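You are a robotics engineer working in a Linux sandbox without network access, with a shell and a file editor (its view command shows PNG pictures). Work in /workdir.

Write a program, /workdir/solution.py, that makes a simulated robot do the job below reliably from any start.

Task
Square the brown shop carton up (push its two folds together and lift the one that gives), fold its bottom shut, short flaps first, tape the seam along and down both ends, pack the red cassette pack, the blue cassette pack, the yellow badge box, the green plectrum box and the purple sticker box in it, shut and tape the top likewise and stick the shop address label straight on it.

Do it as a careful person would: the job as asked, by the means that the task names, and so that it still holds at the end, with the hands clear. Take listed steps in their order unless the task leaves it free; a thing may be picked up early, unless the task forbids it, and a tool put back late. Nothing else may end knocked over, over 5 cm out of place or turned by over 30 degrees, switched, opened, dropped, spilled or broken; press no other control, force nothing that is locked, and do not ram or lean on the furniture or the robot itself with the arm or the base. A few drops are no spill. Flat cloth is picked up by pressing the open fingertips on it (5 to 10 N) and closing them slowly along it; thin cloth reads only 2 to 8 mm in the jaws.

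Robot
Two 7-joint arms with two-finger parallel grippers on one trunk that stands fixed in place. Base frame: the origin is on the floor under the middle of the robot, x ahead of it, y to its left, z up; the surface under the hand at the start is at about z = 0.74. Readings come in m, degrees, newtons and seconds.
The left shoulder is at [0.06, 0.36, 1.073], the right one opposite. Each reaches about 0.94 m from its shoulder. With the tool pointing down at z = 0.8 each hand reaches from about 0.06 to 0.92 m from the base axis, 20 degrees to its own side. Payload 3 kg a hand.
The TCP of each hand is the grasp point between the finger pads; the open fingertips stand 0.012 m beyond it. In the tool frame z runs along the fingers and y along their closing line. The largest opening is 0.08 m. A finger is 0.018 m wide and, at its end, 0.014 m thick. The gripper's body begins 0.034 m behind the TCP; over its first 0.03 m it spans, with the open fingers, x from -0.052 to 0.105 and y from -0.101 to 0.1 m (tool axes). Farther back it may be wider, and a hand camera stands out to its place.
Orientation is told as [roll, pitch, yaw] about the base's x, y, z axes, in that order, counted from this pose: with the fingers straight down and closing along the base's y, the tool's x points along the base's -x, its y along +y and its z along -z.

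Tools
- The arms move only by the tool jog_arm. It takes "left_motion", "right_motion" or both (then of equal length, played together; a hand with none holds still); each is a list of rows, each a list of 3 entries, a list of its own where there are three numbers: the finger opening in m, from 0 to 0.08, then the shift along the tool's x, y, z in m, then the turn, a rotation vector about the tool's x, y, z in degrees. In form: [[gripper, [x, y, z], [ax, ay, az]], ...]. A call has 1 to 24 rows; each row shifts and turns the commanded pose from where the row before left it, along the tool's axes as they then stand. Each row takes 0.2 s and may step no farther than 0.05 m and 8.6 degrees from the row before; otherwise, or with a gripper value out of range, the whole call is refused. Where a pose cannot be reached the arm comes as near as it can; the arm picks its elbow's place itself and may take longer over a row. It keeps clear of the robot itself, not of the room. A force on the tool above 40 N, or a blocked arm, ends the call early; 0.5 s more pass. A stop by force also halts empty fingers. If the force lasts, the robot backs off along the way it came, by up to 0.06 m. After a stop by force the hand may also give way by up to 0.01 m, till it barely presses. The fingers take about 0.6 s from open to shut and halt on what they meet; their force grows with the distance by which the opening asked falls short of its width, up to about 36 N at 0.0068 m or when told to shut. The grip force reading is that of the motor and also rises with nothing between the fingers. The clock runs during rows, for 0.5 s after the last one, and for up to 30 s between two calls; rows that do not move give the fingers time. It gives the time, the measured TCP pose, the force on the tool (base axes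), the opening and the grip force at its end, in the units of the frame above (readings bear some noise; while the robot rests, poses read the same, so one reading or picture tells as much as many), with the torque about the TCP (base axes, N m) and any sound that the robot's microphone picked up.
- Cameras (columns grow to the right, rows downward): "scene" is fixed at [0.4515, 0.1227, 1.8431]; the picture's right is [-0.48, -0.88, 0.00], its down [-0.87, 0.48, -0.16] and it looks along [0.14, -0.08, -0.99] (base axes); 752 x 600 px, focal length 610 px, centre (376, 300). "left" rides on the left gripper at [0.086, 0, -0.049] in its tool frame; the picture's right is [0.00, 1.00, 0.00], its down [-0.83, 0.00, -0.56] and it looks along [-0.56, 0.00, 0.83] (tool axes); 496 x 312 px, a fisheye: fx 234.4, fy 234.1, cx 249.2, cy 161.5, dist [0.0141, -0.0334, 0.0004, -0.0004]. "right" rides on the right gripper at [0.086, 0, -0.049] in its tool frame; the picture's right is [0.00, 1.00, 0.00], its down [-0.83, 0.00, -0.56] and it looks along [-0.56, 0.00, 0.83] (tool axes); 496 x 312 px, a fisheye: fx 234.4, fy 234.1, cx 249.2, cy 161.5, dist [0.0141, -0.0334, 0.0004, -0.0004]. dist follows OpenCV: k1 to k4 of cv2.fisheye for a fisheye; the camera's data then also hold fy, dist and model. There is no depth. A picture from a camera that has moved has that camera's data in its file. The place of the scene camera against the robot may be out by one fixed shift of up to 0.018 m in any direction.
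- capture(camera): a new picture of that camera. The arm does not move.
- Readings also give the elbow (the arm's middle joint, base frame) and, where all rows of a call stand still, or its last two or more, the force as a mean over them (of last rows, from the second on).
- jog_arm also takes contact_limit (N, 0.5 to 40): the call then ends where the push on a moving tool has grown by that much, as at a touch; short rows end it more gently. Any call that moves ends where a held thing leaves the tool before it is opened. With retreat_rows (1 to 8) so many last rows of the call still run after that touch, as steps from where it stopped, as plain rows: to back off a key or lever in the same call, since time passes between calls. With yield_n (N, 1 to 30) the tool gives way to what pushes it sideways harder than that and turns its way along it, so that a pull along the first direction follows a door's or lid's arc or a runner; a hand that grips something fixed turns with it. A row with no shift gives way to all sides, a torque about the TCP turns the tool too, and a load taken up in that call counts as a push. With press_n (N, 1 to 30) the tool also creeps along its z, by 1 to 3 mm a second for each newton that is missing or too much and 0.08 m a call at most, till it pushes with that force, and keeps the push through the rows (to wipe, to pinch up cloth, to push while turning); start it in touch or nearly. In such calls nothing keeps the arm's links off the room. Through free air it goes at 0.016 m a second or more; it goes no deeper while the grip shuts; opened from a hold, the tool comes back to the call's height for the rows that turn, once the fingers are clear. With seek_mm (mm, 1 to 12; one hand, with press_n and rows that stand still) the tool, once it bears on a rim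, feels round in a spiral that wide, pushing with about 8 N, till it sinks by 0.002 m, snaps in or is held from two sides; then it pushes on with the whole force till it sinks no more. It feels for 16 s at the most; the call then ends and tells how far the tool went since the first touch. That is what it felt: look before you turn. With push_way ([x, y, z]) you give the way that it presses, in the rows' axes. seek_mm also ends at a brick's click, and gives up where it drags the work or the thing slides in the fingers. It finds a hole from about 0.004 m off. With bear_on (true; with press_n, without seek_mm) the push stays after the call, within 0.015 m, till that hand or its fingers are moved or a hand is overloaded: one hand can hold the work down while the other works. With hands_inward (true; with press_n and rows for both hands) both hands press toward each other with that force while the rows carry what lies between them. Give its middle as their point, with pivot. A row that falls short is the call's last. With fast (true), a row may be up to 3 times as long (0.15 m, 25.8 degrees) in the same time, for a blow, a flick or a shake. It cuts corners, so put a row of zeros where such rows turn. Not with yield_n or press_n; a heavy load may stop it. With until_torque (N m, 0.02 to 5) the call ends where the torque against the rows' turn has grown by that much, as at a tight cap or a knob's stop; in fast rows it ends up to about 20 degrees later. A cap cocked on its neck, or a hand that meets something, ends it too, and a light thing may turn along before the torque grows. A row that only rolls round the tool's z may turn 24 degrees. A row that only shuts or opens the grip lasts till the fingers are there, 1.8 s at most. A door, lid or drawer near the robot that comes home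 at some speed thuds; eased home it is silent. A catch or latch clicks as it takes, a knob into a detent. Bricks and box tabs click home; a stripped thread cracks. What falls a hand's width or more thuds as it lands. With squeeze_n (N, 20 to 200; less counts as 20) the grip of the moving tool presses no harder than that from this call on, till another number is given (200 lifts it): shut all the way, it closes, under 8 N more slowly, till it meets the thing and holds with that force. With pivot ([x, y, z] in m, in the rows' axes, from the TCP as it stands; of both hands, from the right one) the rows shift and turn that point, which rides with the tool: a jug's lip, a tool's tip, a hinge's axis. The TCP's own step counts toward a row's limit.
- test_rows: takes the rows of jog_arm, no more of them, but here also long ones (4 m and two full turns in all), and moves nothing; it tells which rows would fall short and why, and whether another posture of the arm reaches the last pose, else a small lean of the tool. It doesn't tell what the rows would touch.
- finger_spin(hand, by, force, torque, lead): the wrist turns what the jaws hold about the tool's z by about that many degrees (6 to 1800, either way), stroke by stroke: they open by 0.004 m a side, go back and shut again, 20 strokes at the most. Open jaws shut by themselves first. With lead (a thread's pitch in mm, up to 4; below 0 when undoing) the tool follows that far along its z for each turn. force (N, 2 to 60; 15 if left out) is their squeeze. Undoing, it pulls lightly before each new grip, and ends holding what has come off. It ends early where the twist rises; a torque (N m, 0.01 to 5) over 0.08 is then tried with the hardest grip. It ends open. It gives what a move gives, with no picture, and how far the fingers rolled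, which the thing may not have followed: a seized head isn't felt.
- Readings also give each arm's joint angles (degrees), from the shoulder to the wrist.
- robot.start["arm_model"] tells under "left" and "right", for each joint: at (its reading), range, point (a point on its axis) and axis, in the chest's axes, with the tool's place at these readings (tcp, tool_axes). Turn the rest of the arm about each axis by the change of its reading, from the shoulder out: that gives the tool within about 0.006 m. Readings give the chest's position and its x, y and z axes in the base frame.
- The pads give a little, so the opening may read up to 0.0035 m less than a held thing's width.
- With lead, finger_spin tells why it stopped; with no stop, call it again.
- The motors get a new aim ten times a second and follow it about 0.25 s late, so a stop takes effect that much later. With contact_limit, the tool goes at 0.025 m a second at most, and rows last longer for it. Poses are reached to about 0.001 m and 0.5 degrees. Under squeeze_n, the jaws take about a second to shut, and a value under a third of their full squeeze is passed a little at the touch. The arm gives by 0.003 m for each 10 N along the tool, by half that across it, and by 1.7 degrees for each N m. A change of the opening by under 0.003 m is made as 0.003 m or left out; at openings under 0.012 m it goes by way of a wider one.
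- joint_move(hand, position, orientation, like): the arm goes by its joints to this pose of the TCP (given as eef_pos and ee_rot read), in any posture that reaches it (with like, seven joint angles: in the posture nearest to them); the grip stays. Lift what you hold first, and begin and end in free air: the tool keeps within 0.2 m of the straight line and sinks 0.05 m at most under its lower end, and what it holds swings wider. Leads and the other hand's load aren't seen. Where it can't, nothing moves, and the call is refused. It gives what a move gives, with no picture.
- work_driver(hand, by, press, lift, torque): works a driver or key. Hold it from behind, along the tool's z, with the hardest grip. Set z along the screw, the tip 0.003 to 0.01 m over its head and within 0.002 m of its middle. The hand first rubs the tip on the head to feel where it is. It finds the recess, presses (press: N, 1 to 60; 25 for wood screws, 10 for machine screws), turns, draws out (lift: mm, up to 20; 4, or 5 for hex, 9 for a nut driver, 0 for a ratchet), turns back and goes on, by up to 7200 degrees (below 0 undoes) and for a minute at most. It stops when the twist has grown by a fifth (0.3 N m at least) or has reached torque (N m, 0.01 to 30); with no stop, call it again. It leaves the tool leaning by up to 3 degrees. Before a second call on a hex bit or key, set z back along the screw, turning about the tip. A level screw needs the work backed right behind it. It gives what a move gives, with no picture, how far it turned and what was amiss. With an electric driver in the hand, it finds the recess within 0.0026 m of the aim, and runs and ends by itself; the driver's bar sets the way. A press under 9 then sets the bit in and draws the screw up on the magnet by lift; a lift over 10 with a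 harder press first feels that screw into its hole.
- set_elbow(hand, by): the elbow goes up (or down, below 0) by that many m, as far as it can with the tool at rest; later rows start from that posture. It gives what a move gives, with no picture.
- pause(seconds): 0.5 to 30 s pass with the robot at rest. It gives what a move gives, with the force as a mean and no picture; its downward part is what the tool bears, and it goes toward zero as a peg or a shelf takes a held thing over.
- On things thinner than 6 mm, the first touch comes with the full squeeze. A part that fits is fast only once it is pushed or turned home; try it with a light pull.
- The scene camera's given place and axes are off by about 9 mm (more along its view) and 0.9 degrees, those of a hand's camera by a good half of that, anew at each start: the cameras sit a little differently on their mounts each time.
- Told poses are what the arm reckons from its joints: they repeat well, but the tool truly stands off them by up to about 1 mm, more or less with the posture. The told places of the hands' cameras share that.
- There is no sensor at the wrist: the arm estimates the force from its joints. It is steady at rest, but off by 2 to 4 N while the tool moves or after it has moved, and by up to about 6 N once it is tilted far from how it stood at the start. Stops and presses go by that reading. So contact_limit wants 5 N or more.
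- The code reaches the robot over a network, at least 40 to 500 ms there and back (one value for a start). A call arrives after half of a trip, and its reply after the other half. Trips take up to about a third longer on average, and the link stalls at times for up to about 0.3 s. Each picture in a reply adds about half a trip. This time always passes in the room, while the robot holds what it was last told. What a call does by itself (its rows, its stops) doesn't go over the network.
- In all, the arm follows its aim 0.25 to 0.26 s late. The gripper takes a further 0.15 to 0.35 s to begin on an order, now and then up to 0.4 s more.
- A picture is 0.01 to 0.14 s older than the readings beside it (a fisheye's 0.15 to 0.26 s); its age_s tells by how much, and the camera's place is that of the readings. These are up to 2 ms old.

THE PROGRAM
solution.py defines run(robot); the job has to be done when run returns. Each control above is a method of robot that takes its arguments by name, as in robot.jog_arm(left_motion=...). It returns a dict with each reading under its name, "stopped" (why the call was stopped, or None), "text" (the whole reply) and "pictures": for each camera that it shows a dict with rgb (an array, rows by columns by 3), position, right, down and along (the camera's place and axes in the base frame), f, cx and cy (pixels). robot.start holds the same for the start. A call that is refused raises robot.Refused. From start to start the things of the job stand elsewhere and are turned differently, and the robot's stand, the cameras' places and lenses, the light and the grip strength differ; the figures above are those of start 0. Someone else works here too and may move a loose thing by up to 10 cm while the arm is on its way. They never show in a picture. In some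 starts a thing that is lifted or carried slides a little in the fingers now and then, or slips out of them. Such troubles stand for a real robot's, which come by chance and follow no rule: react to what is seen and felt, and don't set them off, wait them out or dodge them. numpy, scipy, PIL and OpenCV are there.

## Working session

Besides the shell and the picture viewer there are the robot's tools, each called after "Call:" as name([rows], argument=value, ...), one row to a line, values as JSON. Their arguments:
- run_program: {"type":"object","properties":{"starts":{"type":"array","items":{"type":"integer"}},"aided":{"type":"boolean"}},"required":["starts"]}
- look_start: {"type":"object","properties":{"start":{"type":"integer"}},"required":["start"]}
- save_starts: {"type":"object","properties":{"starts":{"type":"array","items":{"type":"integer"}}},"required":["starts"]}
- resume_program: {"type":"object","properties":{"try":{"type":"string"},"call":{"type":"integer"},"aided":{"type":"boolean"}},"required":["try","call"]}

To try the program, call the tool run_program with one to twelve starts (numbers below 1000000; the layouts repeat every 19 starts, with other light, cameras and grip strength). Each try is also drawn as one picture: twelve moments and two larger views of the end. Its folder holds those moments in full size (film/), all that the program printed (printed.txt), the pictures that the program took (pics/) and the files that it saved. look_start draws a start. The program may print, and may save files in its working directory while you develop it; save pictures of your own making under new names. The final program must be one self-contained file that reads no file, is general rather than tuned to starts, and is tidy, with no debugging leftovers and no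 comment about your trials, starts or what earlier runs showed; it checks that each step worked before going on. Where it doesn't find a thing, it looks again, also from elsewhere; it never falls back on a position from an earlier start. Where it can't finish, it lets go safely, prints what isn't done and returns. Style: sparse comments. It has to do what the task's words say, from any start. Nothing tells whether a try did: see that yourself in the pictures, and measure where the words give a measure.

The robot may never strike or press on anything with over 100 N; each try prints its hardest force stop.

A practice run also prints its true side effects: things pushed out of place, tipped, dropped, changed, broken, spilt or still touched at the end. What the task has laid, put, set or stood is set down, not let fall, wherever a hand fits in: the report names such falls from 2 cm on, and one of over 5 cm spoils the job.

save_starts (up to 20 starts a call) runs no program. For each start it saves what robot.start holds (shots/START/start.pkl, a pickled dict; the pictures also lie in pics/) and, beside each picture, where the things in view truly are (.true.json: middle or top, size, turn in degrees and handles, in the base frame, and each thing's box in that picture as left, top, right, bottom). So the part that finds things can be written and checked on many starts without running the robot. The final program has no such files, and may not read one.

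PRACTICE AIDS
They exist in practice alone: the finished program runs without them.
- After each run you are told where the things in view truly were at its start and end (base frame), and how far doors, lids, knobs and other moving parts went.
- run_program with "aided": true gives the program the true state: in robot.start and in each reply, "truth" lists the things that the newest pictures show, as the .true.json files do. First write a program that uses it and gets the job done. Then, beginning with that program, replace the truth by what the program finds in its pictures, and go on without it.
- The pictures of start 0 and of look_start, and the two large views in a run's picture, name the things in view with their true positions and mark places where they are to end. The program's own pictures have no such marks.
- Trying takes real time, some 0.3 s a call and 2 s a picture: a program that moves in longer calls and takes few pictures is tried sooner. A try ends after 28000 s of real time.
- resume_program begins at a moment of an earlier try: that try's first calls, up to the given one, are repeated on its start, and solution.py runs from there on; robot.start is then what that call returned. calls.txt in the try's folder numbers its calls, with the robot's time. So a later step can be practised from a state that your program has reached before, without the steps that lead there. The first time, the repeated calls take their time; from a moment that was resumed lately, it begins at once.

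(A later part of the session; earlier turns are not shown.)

```bash
cd /workdir; cat src/m_job.py src/g_items.py src/b_things.py
```

```text
from l_label import *
# ---------------------------------------------------------------- the job


class Job(Labeller):
    def steps(self):
        return [
            ("find the things", self.survey),
            ("make room for the carton", lambda: (self.plan(), self.move_gun_aside(), self.drag())),
            ("square the carton up", self.square),
            ("turn it bottom up", lambda: self.turn_to(UPTURNED)),
            ("fold its bottom shut", self.fold_end),
            ("tape its bottom", self.seal),
            ("turn it upright", lambda: self.turn_to(UPRIGHT)),
            ("spread its top flaps", self.spread_flaps),
            *((f"pack the {name}", lambda colour=colour: self.pack(colour)) for colour, (name, _) in ITEMS.items()),
            ("fold its top shut", self.fold_end),
            ("tape its top", self.seal),
            ("stick the label on", self.stick_label),
            ("clear the hands", lambda: self.home(*HANDS)),
        ]

    def recover(self):
        """Puts down what the hands hold, takes them into free air and looks at the carton anew."""
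        if self.label_grasp:
            return self.withdraw(OTHER[self.label_grasp.hand])
        self.drop_task()
        for hand in HANDS:
            self.withdraw(hand)
        if self.gun_grasp:
            self.put_gun_away()
        if self.carton and self.carton.roll % 2 == 0:
            self.see_flaps(self.carton.flaps)

    def attempt(self, name, step):
        for _ in range(5):
            try:
                step()
                return True
            except Setback as setback:
                print(f"{name}: {setback}")
            try:
                self.recover()
            except Setback as setback:
                print(f"{name}, while recovering: {setback}")
        return False


def run(robot):
    job = Job(robot)
    steps = job.steps()
    while steps and job.attempt(*steps[0]):
        steps.pop(0)
    if steps:
        print("Not done: " + "; ".join(name for name, _ in steps) + ".")
    else:
        print("The carton is packed, taped and labelled.")
from f_poses import *
# ---------------------------------------------------------------- handling the items

SOFT_GRIP, FULL_GRIP = 20, 200


@dataclass
class Grasp:
    """How a hand takes an item: the camera's bearing from the item's length, and the hand's lean."""
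    hand: str
    side: int
    roll: float
    pitch: float
    offset: float

    @property
    def fits_carton(self):
        return self.side % 180 == 0 and self.roll == 0 and abs(self.pitch) < 12 and self.offset >= 0

    def width(self, item):
        return item.size[1 if self.side % 180 == 0 else 0]

    def pose(self, item):
        camera = heading(item.pose[2] + self.side)
        R = aim(-Z, camera)
        tall = item.size[2] > 0.045
        point = item.foot + (item.size[2] - (0.01 if tall else 0.002)) * Z
        if self.side % 180 == 0 and item.size[0] < 0.09:
            point += self.offset * item.size[0] * camera
        opening = min(0.08, self.width(item) + 0.016)
        return point, turn(R[:, 0], self.roll) @ turn(R[:, 1], self.pitch) @ R, opening


def backed(pose, by):
    return (pose[0] - by * pose[1][:, 2], *pose[1:])


class Handler(World):
    """Picks items up and sets them down."""

    def __init__(self, robot):
        super().__init__(robot)
        self.held = None
        self.place = self.keep_free = None

    def can_reach(self, hand, pose, obstacles, room=0.004, ease=0.4):
        """Whether the hand gets to a pose, coming along its fingers."""
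        way = [backed(pose, by) for by in (0.09, 0.03, 0)]
        if gap(np.concatenate([hand_shape(*p) for p in way]), obstacles) < room:
            return False
        return self.rig.arms[hand].posture(way, "down", obstacles)[1] > ease

    def grasps(self, item, obstacles):
        """The ways to take an item, best first."""
        near = "left" if item.pose[1] > -0.03 else "right"

        def cost(g):
            camera_away = heading(item.pose[2] + g.side) @ (X + SIDE[g.hand] * -Y)
            return 6 * (not g.fits_carton) + 2 * (g.hand != near) + (g.roll ** 2 + g.pitch ** 2) / 150 + camera_away / 4

        options = itertools.product(HANDS, (0, 180, 90, 270), (0, -9, 9, -18, 18), (0, -9, 9, -20, 20), (0.29, -0.1))
        for grasp in sorted((Grasp(*option) for option in options), key=cost):
            if grasp.width(item) < 0.072 and self.can_reach(grasp.hand, grasp.pose(item), obstacles):
                yield grasp

    def packing_obstacles(self, colour):
        """What will stand around an item once its turn to be packed comes."""
        earlier = list(ITEMS)[:list(ITEMS).index(colour) + 1]
        return np.concatenate([self.obstacles("carton", *earlier), open_carton(self.place).boxes()])

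    def ready_to_pack(self, colour, item):
        """Whether the item can be taken straight into the open carton."""
        obstacles = self.packing_obstacles(colour)
        grasps = (Grasp(hand, side, 0, pitch, 0.29) for pitch in (0, 9, -9) for hand in HANDS for side in (0, 180))
        return any(self.can_reach(grasp.hand, grasp.pose(item), obstacles, 0.007) for grasp in grasps)

    def loosest(self, colour):
        """The item itself if the fingers get around it, or else its nearest neighbour that they do."""
        shape = self.items[colour].boxes()
        order = sorted(self.items, key=lambda c: gap(self.items[c].boxes(), shape))
        return next((c for c in order if next(self.grasps(self.items[c], self.obstacles(c)), None)), colour)

    def refind(self, colour, views=()):
        item = views and self.find_item(colour, views)
        self.items[colour] = item or self.search(lambda v: self.find_item(colour, v))
        return self.items[colour]

    def reach_for(self, colour, grasp):
        """Goes down around an item, looking on the way; tells whether it is between the fingers."""
        rig, hand, item = self.rig, grasp.hand, self.items[colour]
        self.home(OTHER[hand])
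        self.travel(hand, (*backed(grasp.pose(item), 0.09)[:2], 0.08), "down", then=[grasp.pose(item)])
        above = rig.told[hand][0]
        seen = self.refind(colour, [self.view(hand)])
        seen.pose[2] = item.pose[2] + wrap(seen.pose[2] - item.pose[2], 180)
        if norm(rig.told[hand][0] - above) > 0.001:
            return False
        if norm((seen.pose - item.pose) / (0.008, 0.008, 8)) > 1 or not np.allclose(seen.size, item.size):
            return False
        pose = grasp.pose(seen)
        rig.move(hand, backed(pose, 0.05), step=0.014, dwell=2)
        met = rig.move(hand, pose, step=0.01, contact_limit=10)
        if not met and not misplaced(self.view(hand), seen.boxes(), colour):
            return True
        rig.move(hand, backed(pose, 0.09), step=0.012, dwell=2)
        self.refind(colour, [self.view(hand)])
        return False

    def pick(self, colour):
        rig = self.rig
        for _ in range(5):
            grasp = next(self.grasps(self.items[colour], self.obstacles(colour)), None)
            if grasp is None:
                self.refind(colour)
            elif self.reach_for(colour, grasp):
                break
        else:
            raise Setback(f"the fingers do not get around the {ITEMS[colour][0]}")
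        hand, (p, R) = grasp.hand, rig.told[grasp.hand]
        rig.fingers(hand, 0.0, squeeze_n=SOFT_GRIP)
        self.held = colour, grasp
        self.take(hand, colour, placed(self.items[colour].boxes(), -R.T @ p, R.T))
        self.check_hold()
        rig.shift(hand, 0.015 * Z, step=0.005, dwell=2)
        self.check_hold()
        rig.shift(hand, 0.065 * Z, step=0.015)
        self.check_hold()
        return grasp

    def check_hold(self):
        colour, grasp = self.held
        if abs(self.rig.width(grasp.hand) - grasp.width(self.items[colour])) > 0.007:
            raise Setback(f"the {ITEMS[colour][0]} is not in the fingers")

    def carry(self, pose, then):
        self.travel(self.held[1].hand, pose[:2], "down", then=[then])
        self.check_hold()

    def let_go(self, clear):
        colour, grasp = self.held
        rig, hand = self.rig, grasp.hand
        rig.fingers(hand, min(0.08, grasp.width(self.items[colour]) + clear))
        self.held = None
        self.leave(hand)
        rig.move(hand, backed(rig.told[hand], 0.04), step=0.012)

    def parking_spot(self, avoid=NOTHING):
        """A free place for the held item, if possible one from which it can be taken for packing."""
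        colour, grasp = self.held
        item, obstacles = self.items[colour], self.obstacles(colour)
        bare = self.bare | (np.linalg.norm(GRID - item.foot, axis=2) < 0.6 * item.size[0] + 0.035)
        free = cv2.distanceTransform(bare.astype(np.uint8), cv2.DIST_L2, 3) * 0.01
        cells = GRID[::2, ::2][(free > 0.6 * item.size[0] + 0.01)[::2, ::2]]
        cells = cells[(cells[:, 0] < 0.8) & (cells[:, 0] > self.edge + 0.04) & (cells[:, 1] * SIDE[grasp.hand] < 0.3)]
        cells = cells[np.argsort(np.linalg.norm(cells - item.foot, axis=1))]
        keep_free = np.concatenate([self.keep_free, avoid])
        hand_room = min(0.008, gap(hand_shape(*grasp.pose(item)), obstacles[:1]) - 0.001)
        for (room, choosy), cell in itertools.product(((0.035, True), (0.015, True), (0.015, False)), cells):
            for yaw in (0, 90):
                spot = replace(item, pose=np.r_[cell[:2], item.pose[2] + wrap(yaw - item.pose[2], 180)])
                shape = spot.boxes()
                if gap(shape, obstacles[1:]) < room or gap(shape, keep_free) < room / 2:
                    continue
                if self.can_reach(grasp.hand, grasp.pose(spot), obstacles, hand_room, 0.8 if choosy else 0.5):
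                    if not choosy or self.ready_to_pack(colour, spot):
                        return spot
        raise Setback("there is no free place on the table")

    def set_down(self, spot):
        colour, grasp = self.held
        pose = grasp.pose(spot)[:2]
        self.carry(lifted(pose, 0.08), pose)
        self.rig.move(grasp.hand, lifted(pose, 0.025), step=0.014)
        self.rig.move(grasp.hand, lifted(pose, -0.001), step=0.006, contact_limit=8)
        self.let_go(0.016)
        self.items[colour] = spot
        self.rig.move(grasp.hand, (*backed(pose, 0.1), 0.08), dwell=2)
        self.refind(colour, [self.view(grasp.hand)])

    def make_way(self, colour):
        """Sets an item aside, or first the neighbour that keeps the fingers from it."""
        first = self.loosest(colour)
        self.pick(first)
        self.set_down(self.parking_spot(NOTHING if first == colour else grown(self.items[colour].boxes(), 0.09)))

    def withdraw(self, hand):
        """Backs a hand off and up, gently, into free air."""
        rig = self.rig
        for _ in range(4):
            rig.told[hand] = rig.pose(hand)
            if gap(hand_shape(*rig.told[hand], rig.width(hand)), self.obstacles()) > 0.06:
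                return
            try:
                rig.move(hand, backed(rig.told[hand], 0.025), step=0.01, contact_limit=15)
                rig.shift(hand, 0.06 * Z, step=0.01, contact_limit=15)
            except Setback as setback:
                print(f"while backing off: {setback}")

    def drop_task(self):
        """After a setback: sets a held item down, or looks for it if it is gone."""
        if not self.held:
            return
        colour, grasp = self.held
        try:
            self.check_hold()
        except Setback:
            self.rig.fingers(grasp.hand, min(0.08, self.rig.width(grasp.hand) + 0.012))
            self.held = None
            self.leave(grasp.hand)
            self.withdraw(grasp.hand)
            self.rig.fingers(grasp.hand, 0.08)
            self.refind(colour, [self.view(grasp.hand)])
            return
        self.rig.told[grasp.hand] = self.rig.pose(grasp.hand)
        self.rig.shift(grasp.hand, 0.1 * Z, step=0.01)
        self.set_down(self.parking_spot())
from a_geo import *
# ---------------------------------------------------------------- the things of the job

ITEMS = {
    "red": ("red cassette pack", (0.109, 0.051, 0.070)),
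    "blue": ("blue cassette pack", (0.109, 0.051, 0.070)),
    "yellow": ("yellow badge box", (0.070, 0.046, 0.034)),
    "green": ("green plectrum box", (0.056, 0.040, 0.026)),
    "purple": ("purple sticker box", (0.060, 0.044, 0.030)),
}
CARD = 0.003
FLAP = 0.081
UPRIGHT, LYING, UPTURNED = 0, 1, 2
# The tape gun lies on its plate: x runs from the handle to the roller, the origin is under the roll.
GUN_HANDLE = block((-0.1895, -0.058), (-0.037, -0.015), (0.012, 0.046))
GUN_RED = np.concatenate([GUN_HANDLE, disc(0, 0, 0.0355, (0.0527, 0.0547))])
GUN_BODY = np.concatenate([block((-0.19, -0.056), (-0.039, -0.013), (0, 0.047)),
                           block((-0.056, 0.056), (-0.056, 0.056), (0, 0.058)),
                           block((0.044, 0.118), (-0.072, -0.024), (0, 0.058))])
# How else it can come to rest: its roll about the handle, the rise of its nose, the height of the handle's middle.
GUN_FALLS = ((180, 5, 0.022), (-90, 21.3, 0.034), (90, 6.7, 0.019))
GUN_GRIP = vec(-0.07, -0.026, 0.029)
GUN_ROLLER = vec(0.1055, -0.0595, 0.026)
# The label sticks out of its feeder toward -x.
LABEL = block((-0.057, 0.057), (-0.038, 0.038), (0.0747, 0.0753))
FEEDER = block((-0.033, 0.085), (-0.06, 0.06), (0, 0.075))


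@dataclass
class Thing:
    """A rigid thing on the table; its pose is x, y and yaw."""
    shape: np.ndarray
    pose: np.ndarray

    @property
    def foot(self):
        return at_height(self.pose, TABLE)

    @property
    def size(self):
        return 2 * np.diag(self.shape[0, 1:])

    def boxes(self, pose=None):
        pose = self.pose if pose is None else pose
        return placed(self.shape, at_height(pose, TABLE), turn(Z, pose[2]))


@dataclass
class Gun(Thing):
    """The tape gun; once it has fallen, its pose is that of the handle's middle."""
    fall: tuple = None

    def part(self, boxes):
        """Takes boxes from the gun's own axes to where they are."""
        return placed(fallen(boxes, self.fall), self.foot, turn(Z, self.pose[2]))

    @property
    def body(self):
        return self.part(GUN_BODY)


def fallen(boxes, fall):
    if not fall:
        return boxes
    R = turn(Y, -fall[1]) @ turn(X, fall[0])
    return placed(boxes, fall[2] * Z - R @ GUN_HANDLE[0, 0], R)


def gun_marks():
    """Spots on the gun by colour, each as its place and its outward direction."""
    def ring(radius, z, angles, out=None):
        return [(radius * heading(a) + z * Z, heading(a) if out is None else out) for a in angles]

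    tape = ring(0.047, 0.053, range(0, 360, 30), Z) + ring(0.047, 0.003, range(60, 121, 15), -Z)
    tape += ring(0.055, 0.03, range(-135, 150, 15))
    tape += [(GUN_ROLLER + 0.012 * out + z * Z, out) for out in (X, -Y) for z in (-0.015, 0, 0.015)]
    plate = [(vec(x, y, 0), -Z) for x in (-0.05, -0.025, 0, 0.025) for y in (-0.02, 0)]
    marks = {"gun": ring(0.022, 0.055, range(0, 360, 30), Z), "tape": tape, "card": tape, "table": plate}
    return {colour: np.array(spots) for colour, spots in marks.items()}


def brick(size):
    return block((-size[0] / 2, size[0] / 2), (-size[1] / 2, size[1] / 2), (0, size[2]))


@dataclass
class Carton:
    """Its pose is x, y, yaw, the angle of its corners, and how far each flap is folded in.

    Flaps count left, right, back, front, first at the bottom and then at the top; `roll` counts
    quarter turns away from upright.
    """
    pose: np.ndarray
    roll: int = LYING
    sealed: bool = False

    @property
    def u(self):
        return heading(self.pose[2])

    @property
    def v(self):
        return heading(self.pose[2] + 90)

    @property
    def centre(self):
        return self.middle(self.pose)

    @property
    def flaps(self):
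        """The angles of the flaps at the end that is up; writing to them changes the carton."""
        return self.pose[4:8] if self.roll == UPTURNED else self.pose[8:12]

    def moved(self, x, y, yaw):
        return replace(self, pose=np.r_[x, y, yaw, self.pose[3:]])

    def shifted(self, by):
        return self.moved(*(self.pose[:2] + by[:2]), self.pose[2])

    def opened(self, angle, slide=0.0):
        """The lying carton with its corners at another angle; the wall on the table slides to the right."""
        shift = (slide + 0.08 * (cos(angle) - cos(self.pose[3]))) * self.u[:2]
        return replace(self, pose=np.r_[self.pose[:2] + shift, self.pose[2], angle, self.pose[4:]])

    def middle(self, pose):
        standing = 0.05 if self.sealed and self.roll == UPRIGHT else 0.128
        return at_height(pose, TABLE + (CARD + 0.08 * sin(pose[3]) if self.roll % 2 else standing))

    def boxes(self, pose=None):
        pose = self.pose if pose is None else pose
        side = vec(cos(pose[3]), -sin(pose[3]), 0)
        ends = vec(-sin(pose[3]), -cos(pose[3]), 0)
        middles = np.array([-0.11 * X, 0.11 * X, 0.08 * side, -0.08 * side])
        along = np.array([0.08 * side, 0.08 * side, 0.11 * X, 0.11 * X])
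        out = np.array([ends, -ends, -Y, Y])
        hinge = vec(0.044, 0.044, 0.048, 0.048)[:, None] * Z
        narrow = vec(0.962, 0.962, 0.973, 0.973)[:, None]
        half = CARD / 2
        parts = [np.stack([middles + half * out, along, hinge, half * out], 1)]
        for end, angles in ((-1, pose[4:8, None]), (1, pose[8:12, None])):
            rise = end * cos(angles) * Z - sin(angles) * out
            face = end * sin(angles) * Z + cos(angles) * out
            centres = middles + end * hinge + FLAP / 2 * rise + half * face
            parts.append(np.stack([centres, narrow * along, FLAP / 2 * rise, half * face], 1))
        axes = turn(Z, pose[2]) @ turn(X, -90 * self.roll)
        return placed(np.concatenate(parts), self.middle(pose), axes)


def flat_carton(x, y, yaw):
    return Carton(np.r_[x, y, yaw, 2.0, np.zeros(8)])


def open_carton(place):
    """Upright on its taped bottom, with the top flaps spread."""
    return Carton(np.r_[place, 90, [90] * 4, -66, -66, -57, -57], UPRIGHT, True)
```

```bash
cd /workdir; cat src/f_poses.py src/h_carton.py
```

```text
from e_world import *
# ---------------------------------------------------------------- hand poses at the carton
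# u runs along the carton from the left hand to the right one, v away from the robot.

TIP = np.array([(x, y, 0.012) for x in (-0.009, 0.009) for y in (-0.012, 0.012)])
WALL = 0.113
LID = 0.0505


def pair(pose, carton, *args, **options):
    return {h: pose(carton, h, *args, **options) for h in HANDS}


def lifted(pose, by):
    return (pose[0] + by * Z, *pose[1:])


def apart(carton, poses, by):
    return {h: (pose[0] + by * SIDE[h] * carton.u, *pose[1:]) for h, pose in poses.items()}


def tip_at(point, R, into):
    """The pose that puts the foremost corner of the shut fingers at a point."""
    tips = TIP @ R.T
    return point - tips[np.argmax(tips @ into)], R, 0.0


def drag_pose(carton, hand, up=0.0):
    """Fingertips on top of the flat carton."""
    out = SIDE[hand] * carton.u
    return at_height(carton.centre + 0.105 * out, TABLE + 0.0205 + up), aim(-Z, out), 0.05


def fold_pose(carton, hand, angle, overlap=0.0, slide=0.0, up=0.0):
    """A hand at its fold while the carton opens to `angle` and its left fold slides to the right."""
    u, v = carton.u, carton.v
    slid = slide * (1 - cos(min(angle, 84))) / (1 - cos(84))
    fold = at_height(carton.pose, TABLE + up) + (slid - 0.11 - 0.08 * cos(carton.pose[3])) * u
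    if hand == "left":
        lean = np.interp(angle, [45, 80], [0, 32])
        R = turn(v, -lean) @ aim(-Z, -u)
        height = np.interp(angle, [5, 24], [0.0012, 0.003]) + 0.018 * sin(lean)
        return fold + (overlap - 0.003 * sin(angle)) * u + height * Z - R @ vec(-0.009, 0, 0.012), R, 0.03
    R = turn(v, -np.interp(angle, [20, 80], [0, 48])) @ aim(-Z, u)
    fold += (0.22 + 0.16 * cos(angle) - overlap) * u + (0.003 + 0.163 * sin(angle)) * Z
    return fold - R @ vec(-0.009, 0, np.interp(angle, [2, 45, 80], [0.005, 0.003, 0.002])), R, 0.03


def pinch_pose(carton, hand, point, roll, off):
    """Shut fingers against an end wall at `point`, the hand rolled about the carton's length."""
    out = SIDE[hand] * carton.u
    spin = turn(carton.u, -roll)
    p, R, _ = tip_at((WALL + off) * out, aim(0.25 * carton.v - cos(25) * out - sin(25) * Z, Z), -out)
    return point + spin @ p, spin @ R, 0.0


def shear_pose(carton, hand, angle, sharp, off=0.0):
    """Shut fingers by a corner of the upturned carton, which opens to `angle`; `sharp` picks the diagonal."""
    u, v = SIDE[hand] * carton.u, SIDE[hand] * carton.v
    along, out = cos(angle) * u + sin(angle) * v, sin(angle) * u - cos(angle) * v
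    R = aim(0.25 * carton.v - cos(25) * u - sin(25) * Z, Z)
    return tip_at(carton.centre + 0.11 * u + sharp * 0.036 * along + (CARD + off) * out, R, -out)


def flip_pose(carton, hand, goal, quarter, t, off=-0.003, up=0.0):
    """The pinched carton at share `t` of a quarter turn (or of none) on its way to `goal`."""
    now = carton.moved(*(carton.pose[:3] + t * (goal - carton.pose[:3])))
    grip = {1: (0, -0.025, 0), 0: (0, 0, 0.02), -1: (0, 0.02, 0.045) if carton.roll % 2 else (0, 0, 0.01)}[quarter]
    hull = np.array([(0, y, z) for y in (-0.083, 0.083) for z in (-0.05 if carton.sealed else -0.128, 0.128)])
    height = -(hull @ turn(X, -90 * (carton.roll + quarter * t)).T)[:, 2].min()
    point = at_height(now.pose, TABLE + height + up) + turn(Z, now.pose[2]) @ turn(X, -90 * quarter * t) @ grip
    return pinch_pose(now, hand, point, {1: -22, 0: 10, -1: 68}[quarter] + 90 * quarter * t, off)


def straddle_pose(carton, hand, angle, opening=0.08, roll=None, lift=0.0, back=0.0):
    """One finger folds the short flap to `angle`; the other stands outside the near long flap."""
    c, v, out = carton.centre, carton.v, SIDE[hand] * carton.u
    R = aim(-cos(15) * out - sin(15) * Z, Z)
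    R = turn(cross(R[:, 0], v), roll or np.interp(angle, [30, 92], [18, 36])) @ R
    face, rise = cos(angle) * out + sin(angle) * Z, cos(angle) * Z - sin(angle) * out
    point = c + 0.11 * out + 0.044 * Z + np.interp(angle, [0, 90], [0.04, 0.022]) * rise
    point += (0.003 + lift - 0.004 * sin(angle) ** 4) * face
    inner = np.sign(R[:, 1] @ v)
    tips = np.array([R @ vec(x, inner * (opening / 2 + y), 0.012) for x in (-0.009, 0.009) for y in (0, 0.0135)])
    p = point - tips[np.argmin(tips @ face)]
    return p - (0.026 + (p + tips.mean(0) - c) @ v) * v + back * out, R, opening


def seam_pose(carton, angle, along, lean, off=0.0, radius=0.066):
    """The left hand's far finger on the far long flap; once the jaws span the seam, they hold both."""
    c, u, v = carton.centre, carton.u, carton.v
    R = aim(lean * u - Z, -u)
    point = c + along * u + 0.08 * v + 0.048 * Z + radius * (cos(angle) * Z - sin(angle) * v)
    point += (0.003 + off) * (cos(angle) * v + sin(angle) * Z)
    opening = min(0.08, 2 * (point - c) @ v)
    return point - R @ vec(0.009, 0, 0.012) - opening / 2 * v, R, opening


def flap_pose(carton, hand, long, angle, side, off=0.0, up=0.0):
    """Shut fingers on a top flap that leans out by `angle`: inside it (side -1) or outside (+1)."""
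    end = SIDE[hand] * carton.u
    out = SIDE[hand] * carton.v if long else end
    hinge = carton.centre + (0.08 * out + 0.048 * Z + 0.025 * end if long else 0.11 * out + 0.044 * Z)
    rise, face = cos(angle) * Z + sin(angle) * out, side * (cos(angle) * out - sin(angle) * Z)
    lean = (0.25 if side > 0 else 0.15) if long else (0.4 if side > 0 else 0.0)
    R = aim(-Z - 0.25 * end - lean * out, end)
    corner = np.sign(R.T @ -face)[:2] * ((0, 0.0145) if long else (0.009, 0))
    point = hinge + (0.08 * rise + 0.018 * R[:, 2] if R[:, 2] @ face > 0 else 0.062 * rise) + 0.0015 * face
    if side > 0:
        off += np.interp(angle, [35, 80], [0, 0.014])
    return point - R @ vec(*corner, 0.012) + up * Z + off * side * out, R, 0.0


def gun_pose(carton, grasp, along, height, lean):
    """The pose that puts the gun's roller at a place on the seam's plane, leaning to the left."""
    u = carton.u
    axes = aim(carton.v, cos(lean) * Z - sin(lean) * u) @ DOWN
    R = axes @ grasp[1].T
    return carton.centre + along * u + height * Z - axes @ GUN_ROLLER - R @ grasp[0], R, 0.0


def look_pose(carton, hand, posture):
    """The hand camera looks at the carton from beyond its end."""
    if posture == "inward":
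        return (*pinch_pose(carton, hand, carton.centre + 0.17 * Z, 15, 0.085)[:2], 0.0)
    out = SIDE[hand] * carton.u
    low = carton.sealed and carton.roll == UPRIGHT
    return at_height(carton.centre + 0.23 * out, 1.0 if low else 1.07), aim(-Z - 0.3 * out, out), 0.08


def work_room(place):
    """The room that the carton and the hands take near the table, from squaring to the last flap."""
    standing = Carton(np.r_[place, 90, np.zeros(8)], UPTURNED)
    lying = replace(standing, roll=LYING).moved(*lying_place(place))
    spread = Carton(np.r_[place, 90, [90] * 4, -125, -125, -110, -110], UPRIGHT, True)
    poses = [flip_pose(lying, h, place, 1, t, off) for h in HANDS for t, off in ((0, 0.03), (0, 0), (1, 0), (1, 0.03))]
    for start, goal in ((standing, lying.pose[:3]), (lying, place)):
        sealed = replace(start, sealed=True)
        poses += [flip_pose(sealed, h, goal, -1, t, off) for h in HANDS for t in (0, 0.5, 1) for off in (0, 0.03)]
    for h in HANDS:
        poses += [straddle_pose(spread, h, a) for a in (-25, 45, 92)]
        poses += [straddle_pose(spread, h, 92, 0.034, 60, back=back) for back in (0, 0.07)]
        poses += [flap_pose(spread, h, long, 80, 1) for long in (0, 1)]
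    return np.concatenate([*(hand_shape(*p) for p in poses), standing.boxes(), lying.boxes(), spread.boxes()])


def lying_place(place):
    return np.r_[place[:2] - 0.03 * heading(place[2] + 90)[:2], place[2]]


def squaring_room(flat, slide):
    poses = [fold_pose(flat, h, angle, -0.008, slide) for h in HANDS for angle in (2, 24, 45, 62, 84)]
    poses.append(fold_pose(flat, "left", 84, -0.02, slide))
    return np.concatenate([*(hand_shape(*p) for p in poses), flat.boxes()])
from g_items import *
# ---------------------------------------------------------------- squaring and turning the carton

# How far the fingers push past the folds at each angle: hard until the carton gives, then lightly.
OPENING_ARC = ((2, 0.011), (5, 0.011), (10, 0.007), (16, 0.005), (24, 0.003), (35, 0.003), (45, 0.002),
               (55, 0.002), (60, 0.002), (65, 0.001), (70, 0.001), (75, 0.001), (80, 0.001), (84, 0.001))


def low_part(boxes):
    return boxes[corners(boxes).reshape(len(boxes), 8, 3)[..., 2].min(1) < TABLE + 0.1]


def sheet(carton):
    return placed(block((-0.19, 0.19), (-0.129, 0.129), (0, 0.012)), at_height(carton.pose, TABLE), turn(Z, carton.pose[2]))


def between(a, b, t):
    return a.moved(*(a.pose + t * (b.pose - a.pose))[:3])


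class Folder(Handler):
    """Squares the carton up, turns it over and works its flaps."""

    def __init__(self, robot):
        super().__init__(robot)
        self.flat_place = None
        self.slide = 0.0

    def standing_things(self):
        return self.obstacles("carton", *ITEMS)[2:]

    def plan(self):
        """Chooses where to work: within both arms' reach, on the table, and clear of the feeder."""
        feeder, gun = self.fixtures()[2:], self.gun.body
        options = []

        def crowding(shape):
            return 0.8 * (gap(shape, gun) < 0.012) - 120 * min(gap(shape, feeder), 0.02)

        for yaw in (-90, -97, -83):
            room = low_part(work_room(vec(0, 0, yaw)))
            for x, y in itertools.product(np.arange(0.44, 0.57, 0.015), np.arange(-0.14, -0.01, 0.02)):
                place = vec(x, y, yaw)
                stretch, cramp = (norm(place[:2] - self.rig.arms[h].points[1, :2]) for h in HANDS)
                if x > self.edge + 0.1 + abs(yaw + 90) * 0.002 and stretch < 0.66:
                    shape = placed(room, at_height(place, 0), np.eye(3))
                    cost = norm((place - (0.49, -0.06, -90)) / (0.04, 0.06, 4))
                    cost += 60 * max(0, stretch - 0.63) + 30 * max(0, 0.46 - cramp)
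                    options.append((cost + crowding(shape), place, shape))
        best = None
        for cost, place, shape in sorted(options, key=lambda option: option[0])[:12]:
            for slide in (0.143, 0.07, 0.0):
                flat = flat_carton(*lying_place(place) - np.r_[(slide - 0.08) * heading(place[2])[:2], 0])
                squaring = low_part(squaring_room(flat, slide))
                room = np.concatenate([shape, squaring])
                in_the_way = sum(gap(room, item.boxes()) < 0.012 for item in self.items.values())
                total = cost + crowding(squaring) + 0.4 * in_the_way
                if best is None or total < best[0]:
                    best = total, place, flat, slide, room
        if best is None:
            raise Setback("there is no room to work on the carton")
        _, self.place, self.flat_place, self.slide, self.keep_free = best

    def drag_way(self):
        """Stops for the flat carton on its way to its place, clear of gun and feeder, and the room it sweeps."""
        fixed, start, goal = self.standing_things(), self.carton, self.flat_place
        best = None
        shifts = sorted(itertools.product((0, -0.04, 0.04, -0.08), (0, -0.05, 0.05)), key=norm)
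        for shift, share in itertools.product(shifts, (0.5, 0.0, 1.0)):
            via = between(start, goal, 0.5)
            via = between(start, goal, share).moved(*(via.pose[:2] + shift), between(start, goal, share).pose[2])
            if via.pose[0] < self.edge + 0.07:
                continue
            way = [between(a, b, t) for a, b in ((start, via), (via, goal)) for t in np.linspace(0, 1, 7)[1:]]
            room = np.concatenate([sheet(c) for c in way])
            clear = min(gap(room, fixed), gap(sheet(start), fixed), 0.015) - 0.02 * norm(shift) - 0.001 * (share != 0.5)
            if best is None or clear > best[0]:
                best = clear, way, room
        return best[1:]

    def clear_room(self):
        """Sets aside the items that stand where the carton or the hands will be, or too close to them."""
        def astray(colour):
            item = self.items[colour]
            if gap(item.boxes(), self.keep_free) < 0.006:
                return True
            return not self.ready_to_pack(colour, item) and not any(self.grasps(item, self.packing_obstacles(colour)))

        working = self.keep_free
        if self.carton.pose[3] < 20:
            self.keep_free = np.concatenate([working, self.drag_way()[1]])
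        try:
            for _ in range(10):
                colour = next(filter(astray, self.items), None)
                if colour:
                    self.make_way(colour)
        finally:
            self.keep_free = working

    def see_flat_carton(self):
        """Looks from above the folds; gives the views."""
        above = apart(self.carton, pair(drag_pose, self.carton, 0.25), 0.06)
        self.bring_both([above, pair(drag_pose, self.carton), pair(drag_pose, self.flat_place)], "down")
        self.rig.pause(0.5)
        views = [self.view(h) for h in HANDS]
        self.fit_carton(views, [self.carton], np.zeros(9))
        return views

    def drag(self):
        """Slides the flat carton to its place with the fingertips on top of it."""
        rig = self.rig
        for _ in range(4):
            self.clear_room()
            before = self.carton
            self.update_items(self.see_flat_carton())
            if norm((self.carton.pose - self.flat_place.pose)[:3] / (0.008, 0.008, 2.5)) < 1:
                return
            way, room = self.drag_way()
            if norm(self.carton.centre - before.centre) > 0.01 or any(gap(room, t.boxes()) < 0.003 for t in self.items.values()):
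                continue
            rig.both([pair(drag_pose, self.carton, up) for up in (0.1, 0.03)])
            rig.both([pair(drag_pose, self.carton, 0.008)], step=0.006, dwell=1)
            rest = [rig.force(h)[2] for h in HANDS]
            for up in (0.002, 0.0005, -0.001):
                rig.both([pair(drag_pose, self.carton, up)], step=0.002, dwell=2)
                if min(rig.force(h)[2] - before for h, before in zip(HANDS, rest)) > 7:
                    break
            rig.both([pair(drag_pose, c, up) for c in way], step=0.012, deg=3, dwell=1)
            self.carton = way[-1]
            rig.both([pair(drag_pose, self.carton, up) for up in (0.02, 0.12)])
        raise Setback("the flat carton is not at its place")

    def update_items(self, views):
        """Follows items that somebody has moved."""
        for colour, item in self.items.items():
            shape = item.boxes()
            good, bad, _ = Cover(views, shape, colour, 0.02).counts(shape)
            if bad > 0.5 * good + 20:
                self.items[colour] = self.find_item(colour, views) or item

    def see_carton(self, hands=HANDS, posture="down", guesses=None, corner=2, bottom=2, top=2):
        """Looks at the squared carton; the numbers say how unsure its corners and flaps are, in degrees."""
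        if len(hands) == 1:
            self.travel(hands[0], look_pose(self.carton, hands[0], posture), posture)
        else:
            self.bring_both([pair(look_pose, self.carton, posture)], posture)
        self.rig.pause(0.5)
        views = [self.view(h) for h in hands]
        slack = np.r_[corner, [0 if self.carton.sealed else bottom] * 4, [top] * 4]
        try:
            self.fit_carton(views, guesses or [self.carton], slack)
        except Setback:
            rolls = [replace(self.carton, roll=roll) for roll in range(4)] if self.carton.roll or len(self.items) == len(ITEMS) else []
            self.fit_carton(views, rolls or [self.carton], np.r_[15, 25 * (slack[1:] > 0)])
        return views

    def open_up(self):
        """Pushes the folds together, lifts the right one, and bends the corners past square."""
        rig, carton, level = self.rig, self.carton, {h: 0.0 for h in HANDS}

        def folds(angle, overlap, up=0.0):
            return {h: fold_pose(carton, h, angle, overlap, self.slide, level[h] + up) for h in HANDS}

        p, R, _ = folds(84, 0)["left"]
        away = [(p - 0.015 * carton.u + 0.01 * Z, R), (p - 0.14 * carton.u + 0.16 * Z, R)]
        for h, last in (("left", away), ("right", [folds(134, 0)["right"], folds(87, 0)["right"], lifted(folds(87, -0.05)["right"], 0.06)])):
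            self.travel(h, folds(2, -0.008, 0.1)[h], "down", then=[folds(a, 0)[h] for a in (2, 24, 45, 65, 84)] + last)
        rig.both([folds(2, -0.008, 0.02)], step=0.02)
        rig.both([folds(2, -0.008, 0.003)], step=0.004)
        level = self.feel_table(folds(2, -0.008))
        rig.both([folds(2, -0.008), folds(*OPENING_ARC[0])], step=0.004, dwell=1)
        self.carton = carton.opened(60, self.slide)
        rig.both([folds(*point) for point in OPENING_ARC[1:]], step=0.008, deg=4)
        rig.move("right", folds(87, 0, -0.004)["right"], step=0.003)
        rig.move("left", away, step=0.015)
        self.bend_corners(87)

    def feel_table(self, poses):
        """How much higher than expected each hand finds the table."""
        rig, level = self.rig, {}
        before = {h: rig.force(h)[2] for h in HANDS}
        for depth in (0.002, 0.004, 0.006):
            lower = {h: (at_height(poses[h][0], TABLE + 0.012 - depth), *poses[h][1:]) for h in HANDS if h not in level}
            rig.go(step=0.001, dwell=2, **lower)
            for h in HANDS:
                if h not in level and (abs(rig.force(h)[2] - before[h]) > 4 or depth > 0.005):
                    level[h] = rig.pose(h)[0][2] - TABLE - 0.0122
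            if len(level) == 2:
                return level

    def bend_corners(self, start):
        """Bends the corners well past square, twice, and eases them back to it."""
        def sweep(a, b, up):
            angles = np.linspace(a, b, int(abs(b - a) / 4) + 2)
            self.rig.move("right", [fold_pose(self.carton, "right", angle, up=up) for angle in angles], step=0.012, dwell=4)

        for begin, end in ((start, 95), (95, 87)):
            sweep(begin, 134, -0.002)
            sweep(134, end, -0.001)
        self.rig.shift("right", 0.02 * Z + 0.004 * self.carton.u, step=0.005)
        self.rig.shift("right", 0.05 * self.carton.u + 0.04 * Z, step=0.015)
        self.carton = self.carton.opened(88)

    def square(self):
        if self.carton.pose[3] < 20:
            self.drag()
            self.open_up()
        for allowed in (4, 6, 9, 12):
            self.see_carton(corner=30)
            angle = self.carton.pose[3]
            if abs(angle - 90) < allowed:
                return
            if angle < 20:
                raise Setback("the carton has fallen flat again")
            start = fold_pose(self.carton, "right", angle, -0.008, up=-0.002)
            then = [start, *(fold_pose(self.carton, "right", a) for a in (90, 134))]
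            self.rig.shift("left", 0.05 * Z - 0.06 * self.carton.u)
            self.travel("right", (start[0] + 0.05 * Z + 0.02 * self.carton.u, *start[1:]), "down", then=then)
            self.rig.move("right", start, step=0.01)
            self.bend_corners(angle)
        raise Setback("the carton does not stay square")

    def true_up(self):
        """Pushes the sharp corners of the upturned carton together."""
        rig, carton = self.rig, self.carton
        start = carton.pose[3]
        sharp = np.sign(90 - start)

        def at(angle, off):
            return pair(shear_pose, carton, angle, sharp, off)

        rig.both([{h: lifted(pose, up) for h, pose in at(start, 0.05).items()} for up in (0.08, 0)], deg=7)
        rig.both([at(start, off) for off in (0.012, -0.001)], step=0.006, dwell=1)
        end = 90 - 2 * sharp
        rig.both([at(angle, -0.002) for angle in np.linspace(start, end, 9)], step=0.003, dwell=2)
        rig.both([at(end, 0.04)], step=0.006)
        carton.pose[3] = 90
        rig.both([pair(look_pose, carton, "inward")], step=0.03, deg=6)
        self.see_carton(posture="inward", corner=10)

    def flip(self, quarter, goal=None):
        """Pinches the end walls and gives the carton a quarter turn (or none) just off the table."""
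        rig, carton = self.rig, self.carton
        roll = (carton.roll + quarter) % 4
        if goal is None:
            goal = lying_place(self.place) if roll % 2 else self.place

        def at(t, **options):
            return pair(flip_pose, carton, goal, quarter, t, **options)

        rig.both([at(0, off=0.05, up=0.08), at(0, off=0.03)], deg=7)
        rig.both([at(0)], step=0.004, dwell=2)
        up = 0.006 if quarter else 0.0005
        after = replace(carton.moved(*goal), roll=roll)
        try:
            rig.both([at(0, up=0.7 * up), *(at(t, up=up) for t in np.linspace(0, 1, 19)), at(1, up=0.001)],
                     step=0.012, deg=5.1, dwell=2)
            self.carton = after
        finally:
            rig.both([apart(after, rig.told, 0.035)], step=0.008)
        rig.both([pair(look_pose, after, "inward")], step=0.03, deg=6)
        self.see_carton(posture="inward", guesses=[after, replace(after, roll=carton.roll)], corner=6, bottom=4, top=4)

    def turn_to(self, roll):
        """Turns the carton until it stands that way up at its place, with its corners square."""
        guesses = [replace(self.carton, roll=(self.carton.roll + k) % 4) for k in (0, 1, -1)]
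        self.see_carton(posture="inward", guesses=guesses, corner=6)
        pushes = 0
        for _ in range(12):
            skew = 0 if self.carton.sealed else 90 - self.carton.pose[3]
            if self.carton.roll == LYING and skew > 12:
                self.square()
                self.see_carton(posture="inward")
            elif self.carton.roll != roll:
                self.flip(1 if self.carton.roll < roll else -1)
            elif abs(skew) > 6 + 2 * pushes:
                self.true_up()
                pushes += 1
            elif norm((self.carton.pose[:3] - self.place) / (0.018, 0.018, 6)) > 1:
                self.flip(0)
            else:
                return
        raise Setback("the carton keeps slipping from the fingers")
```

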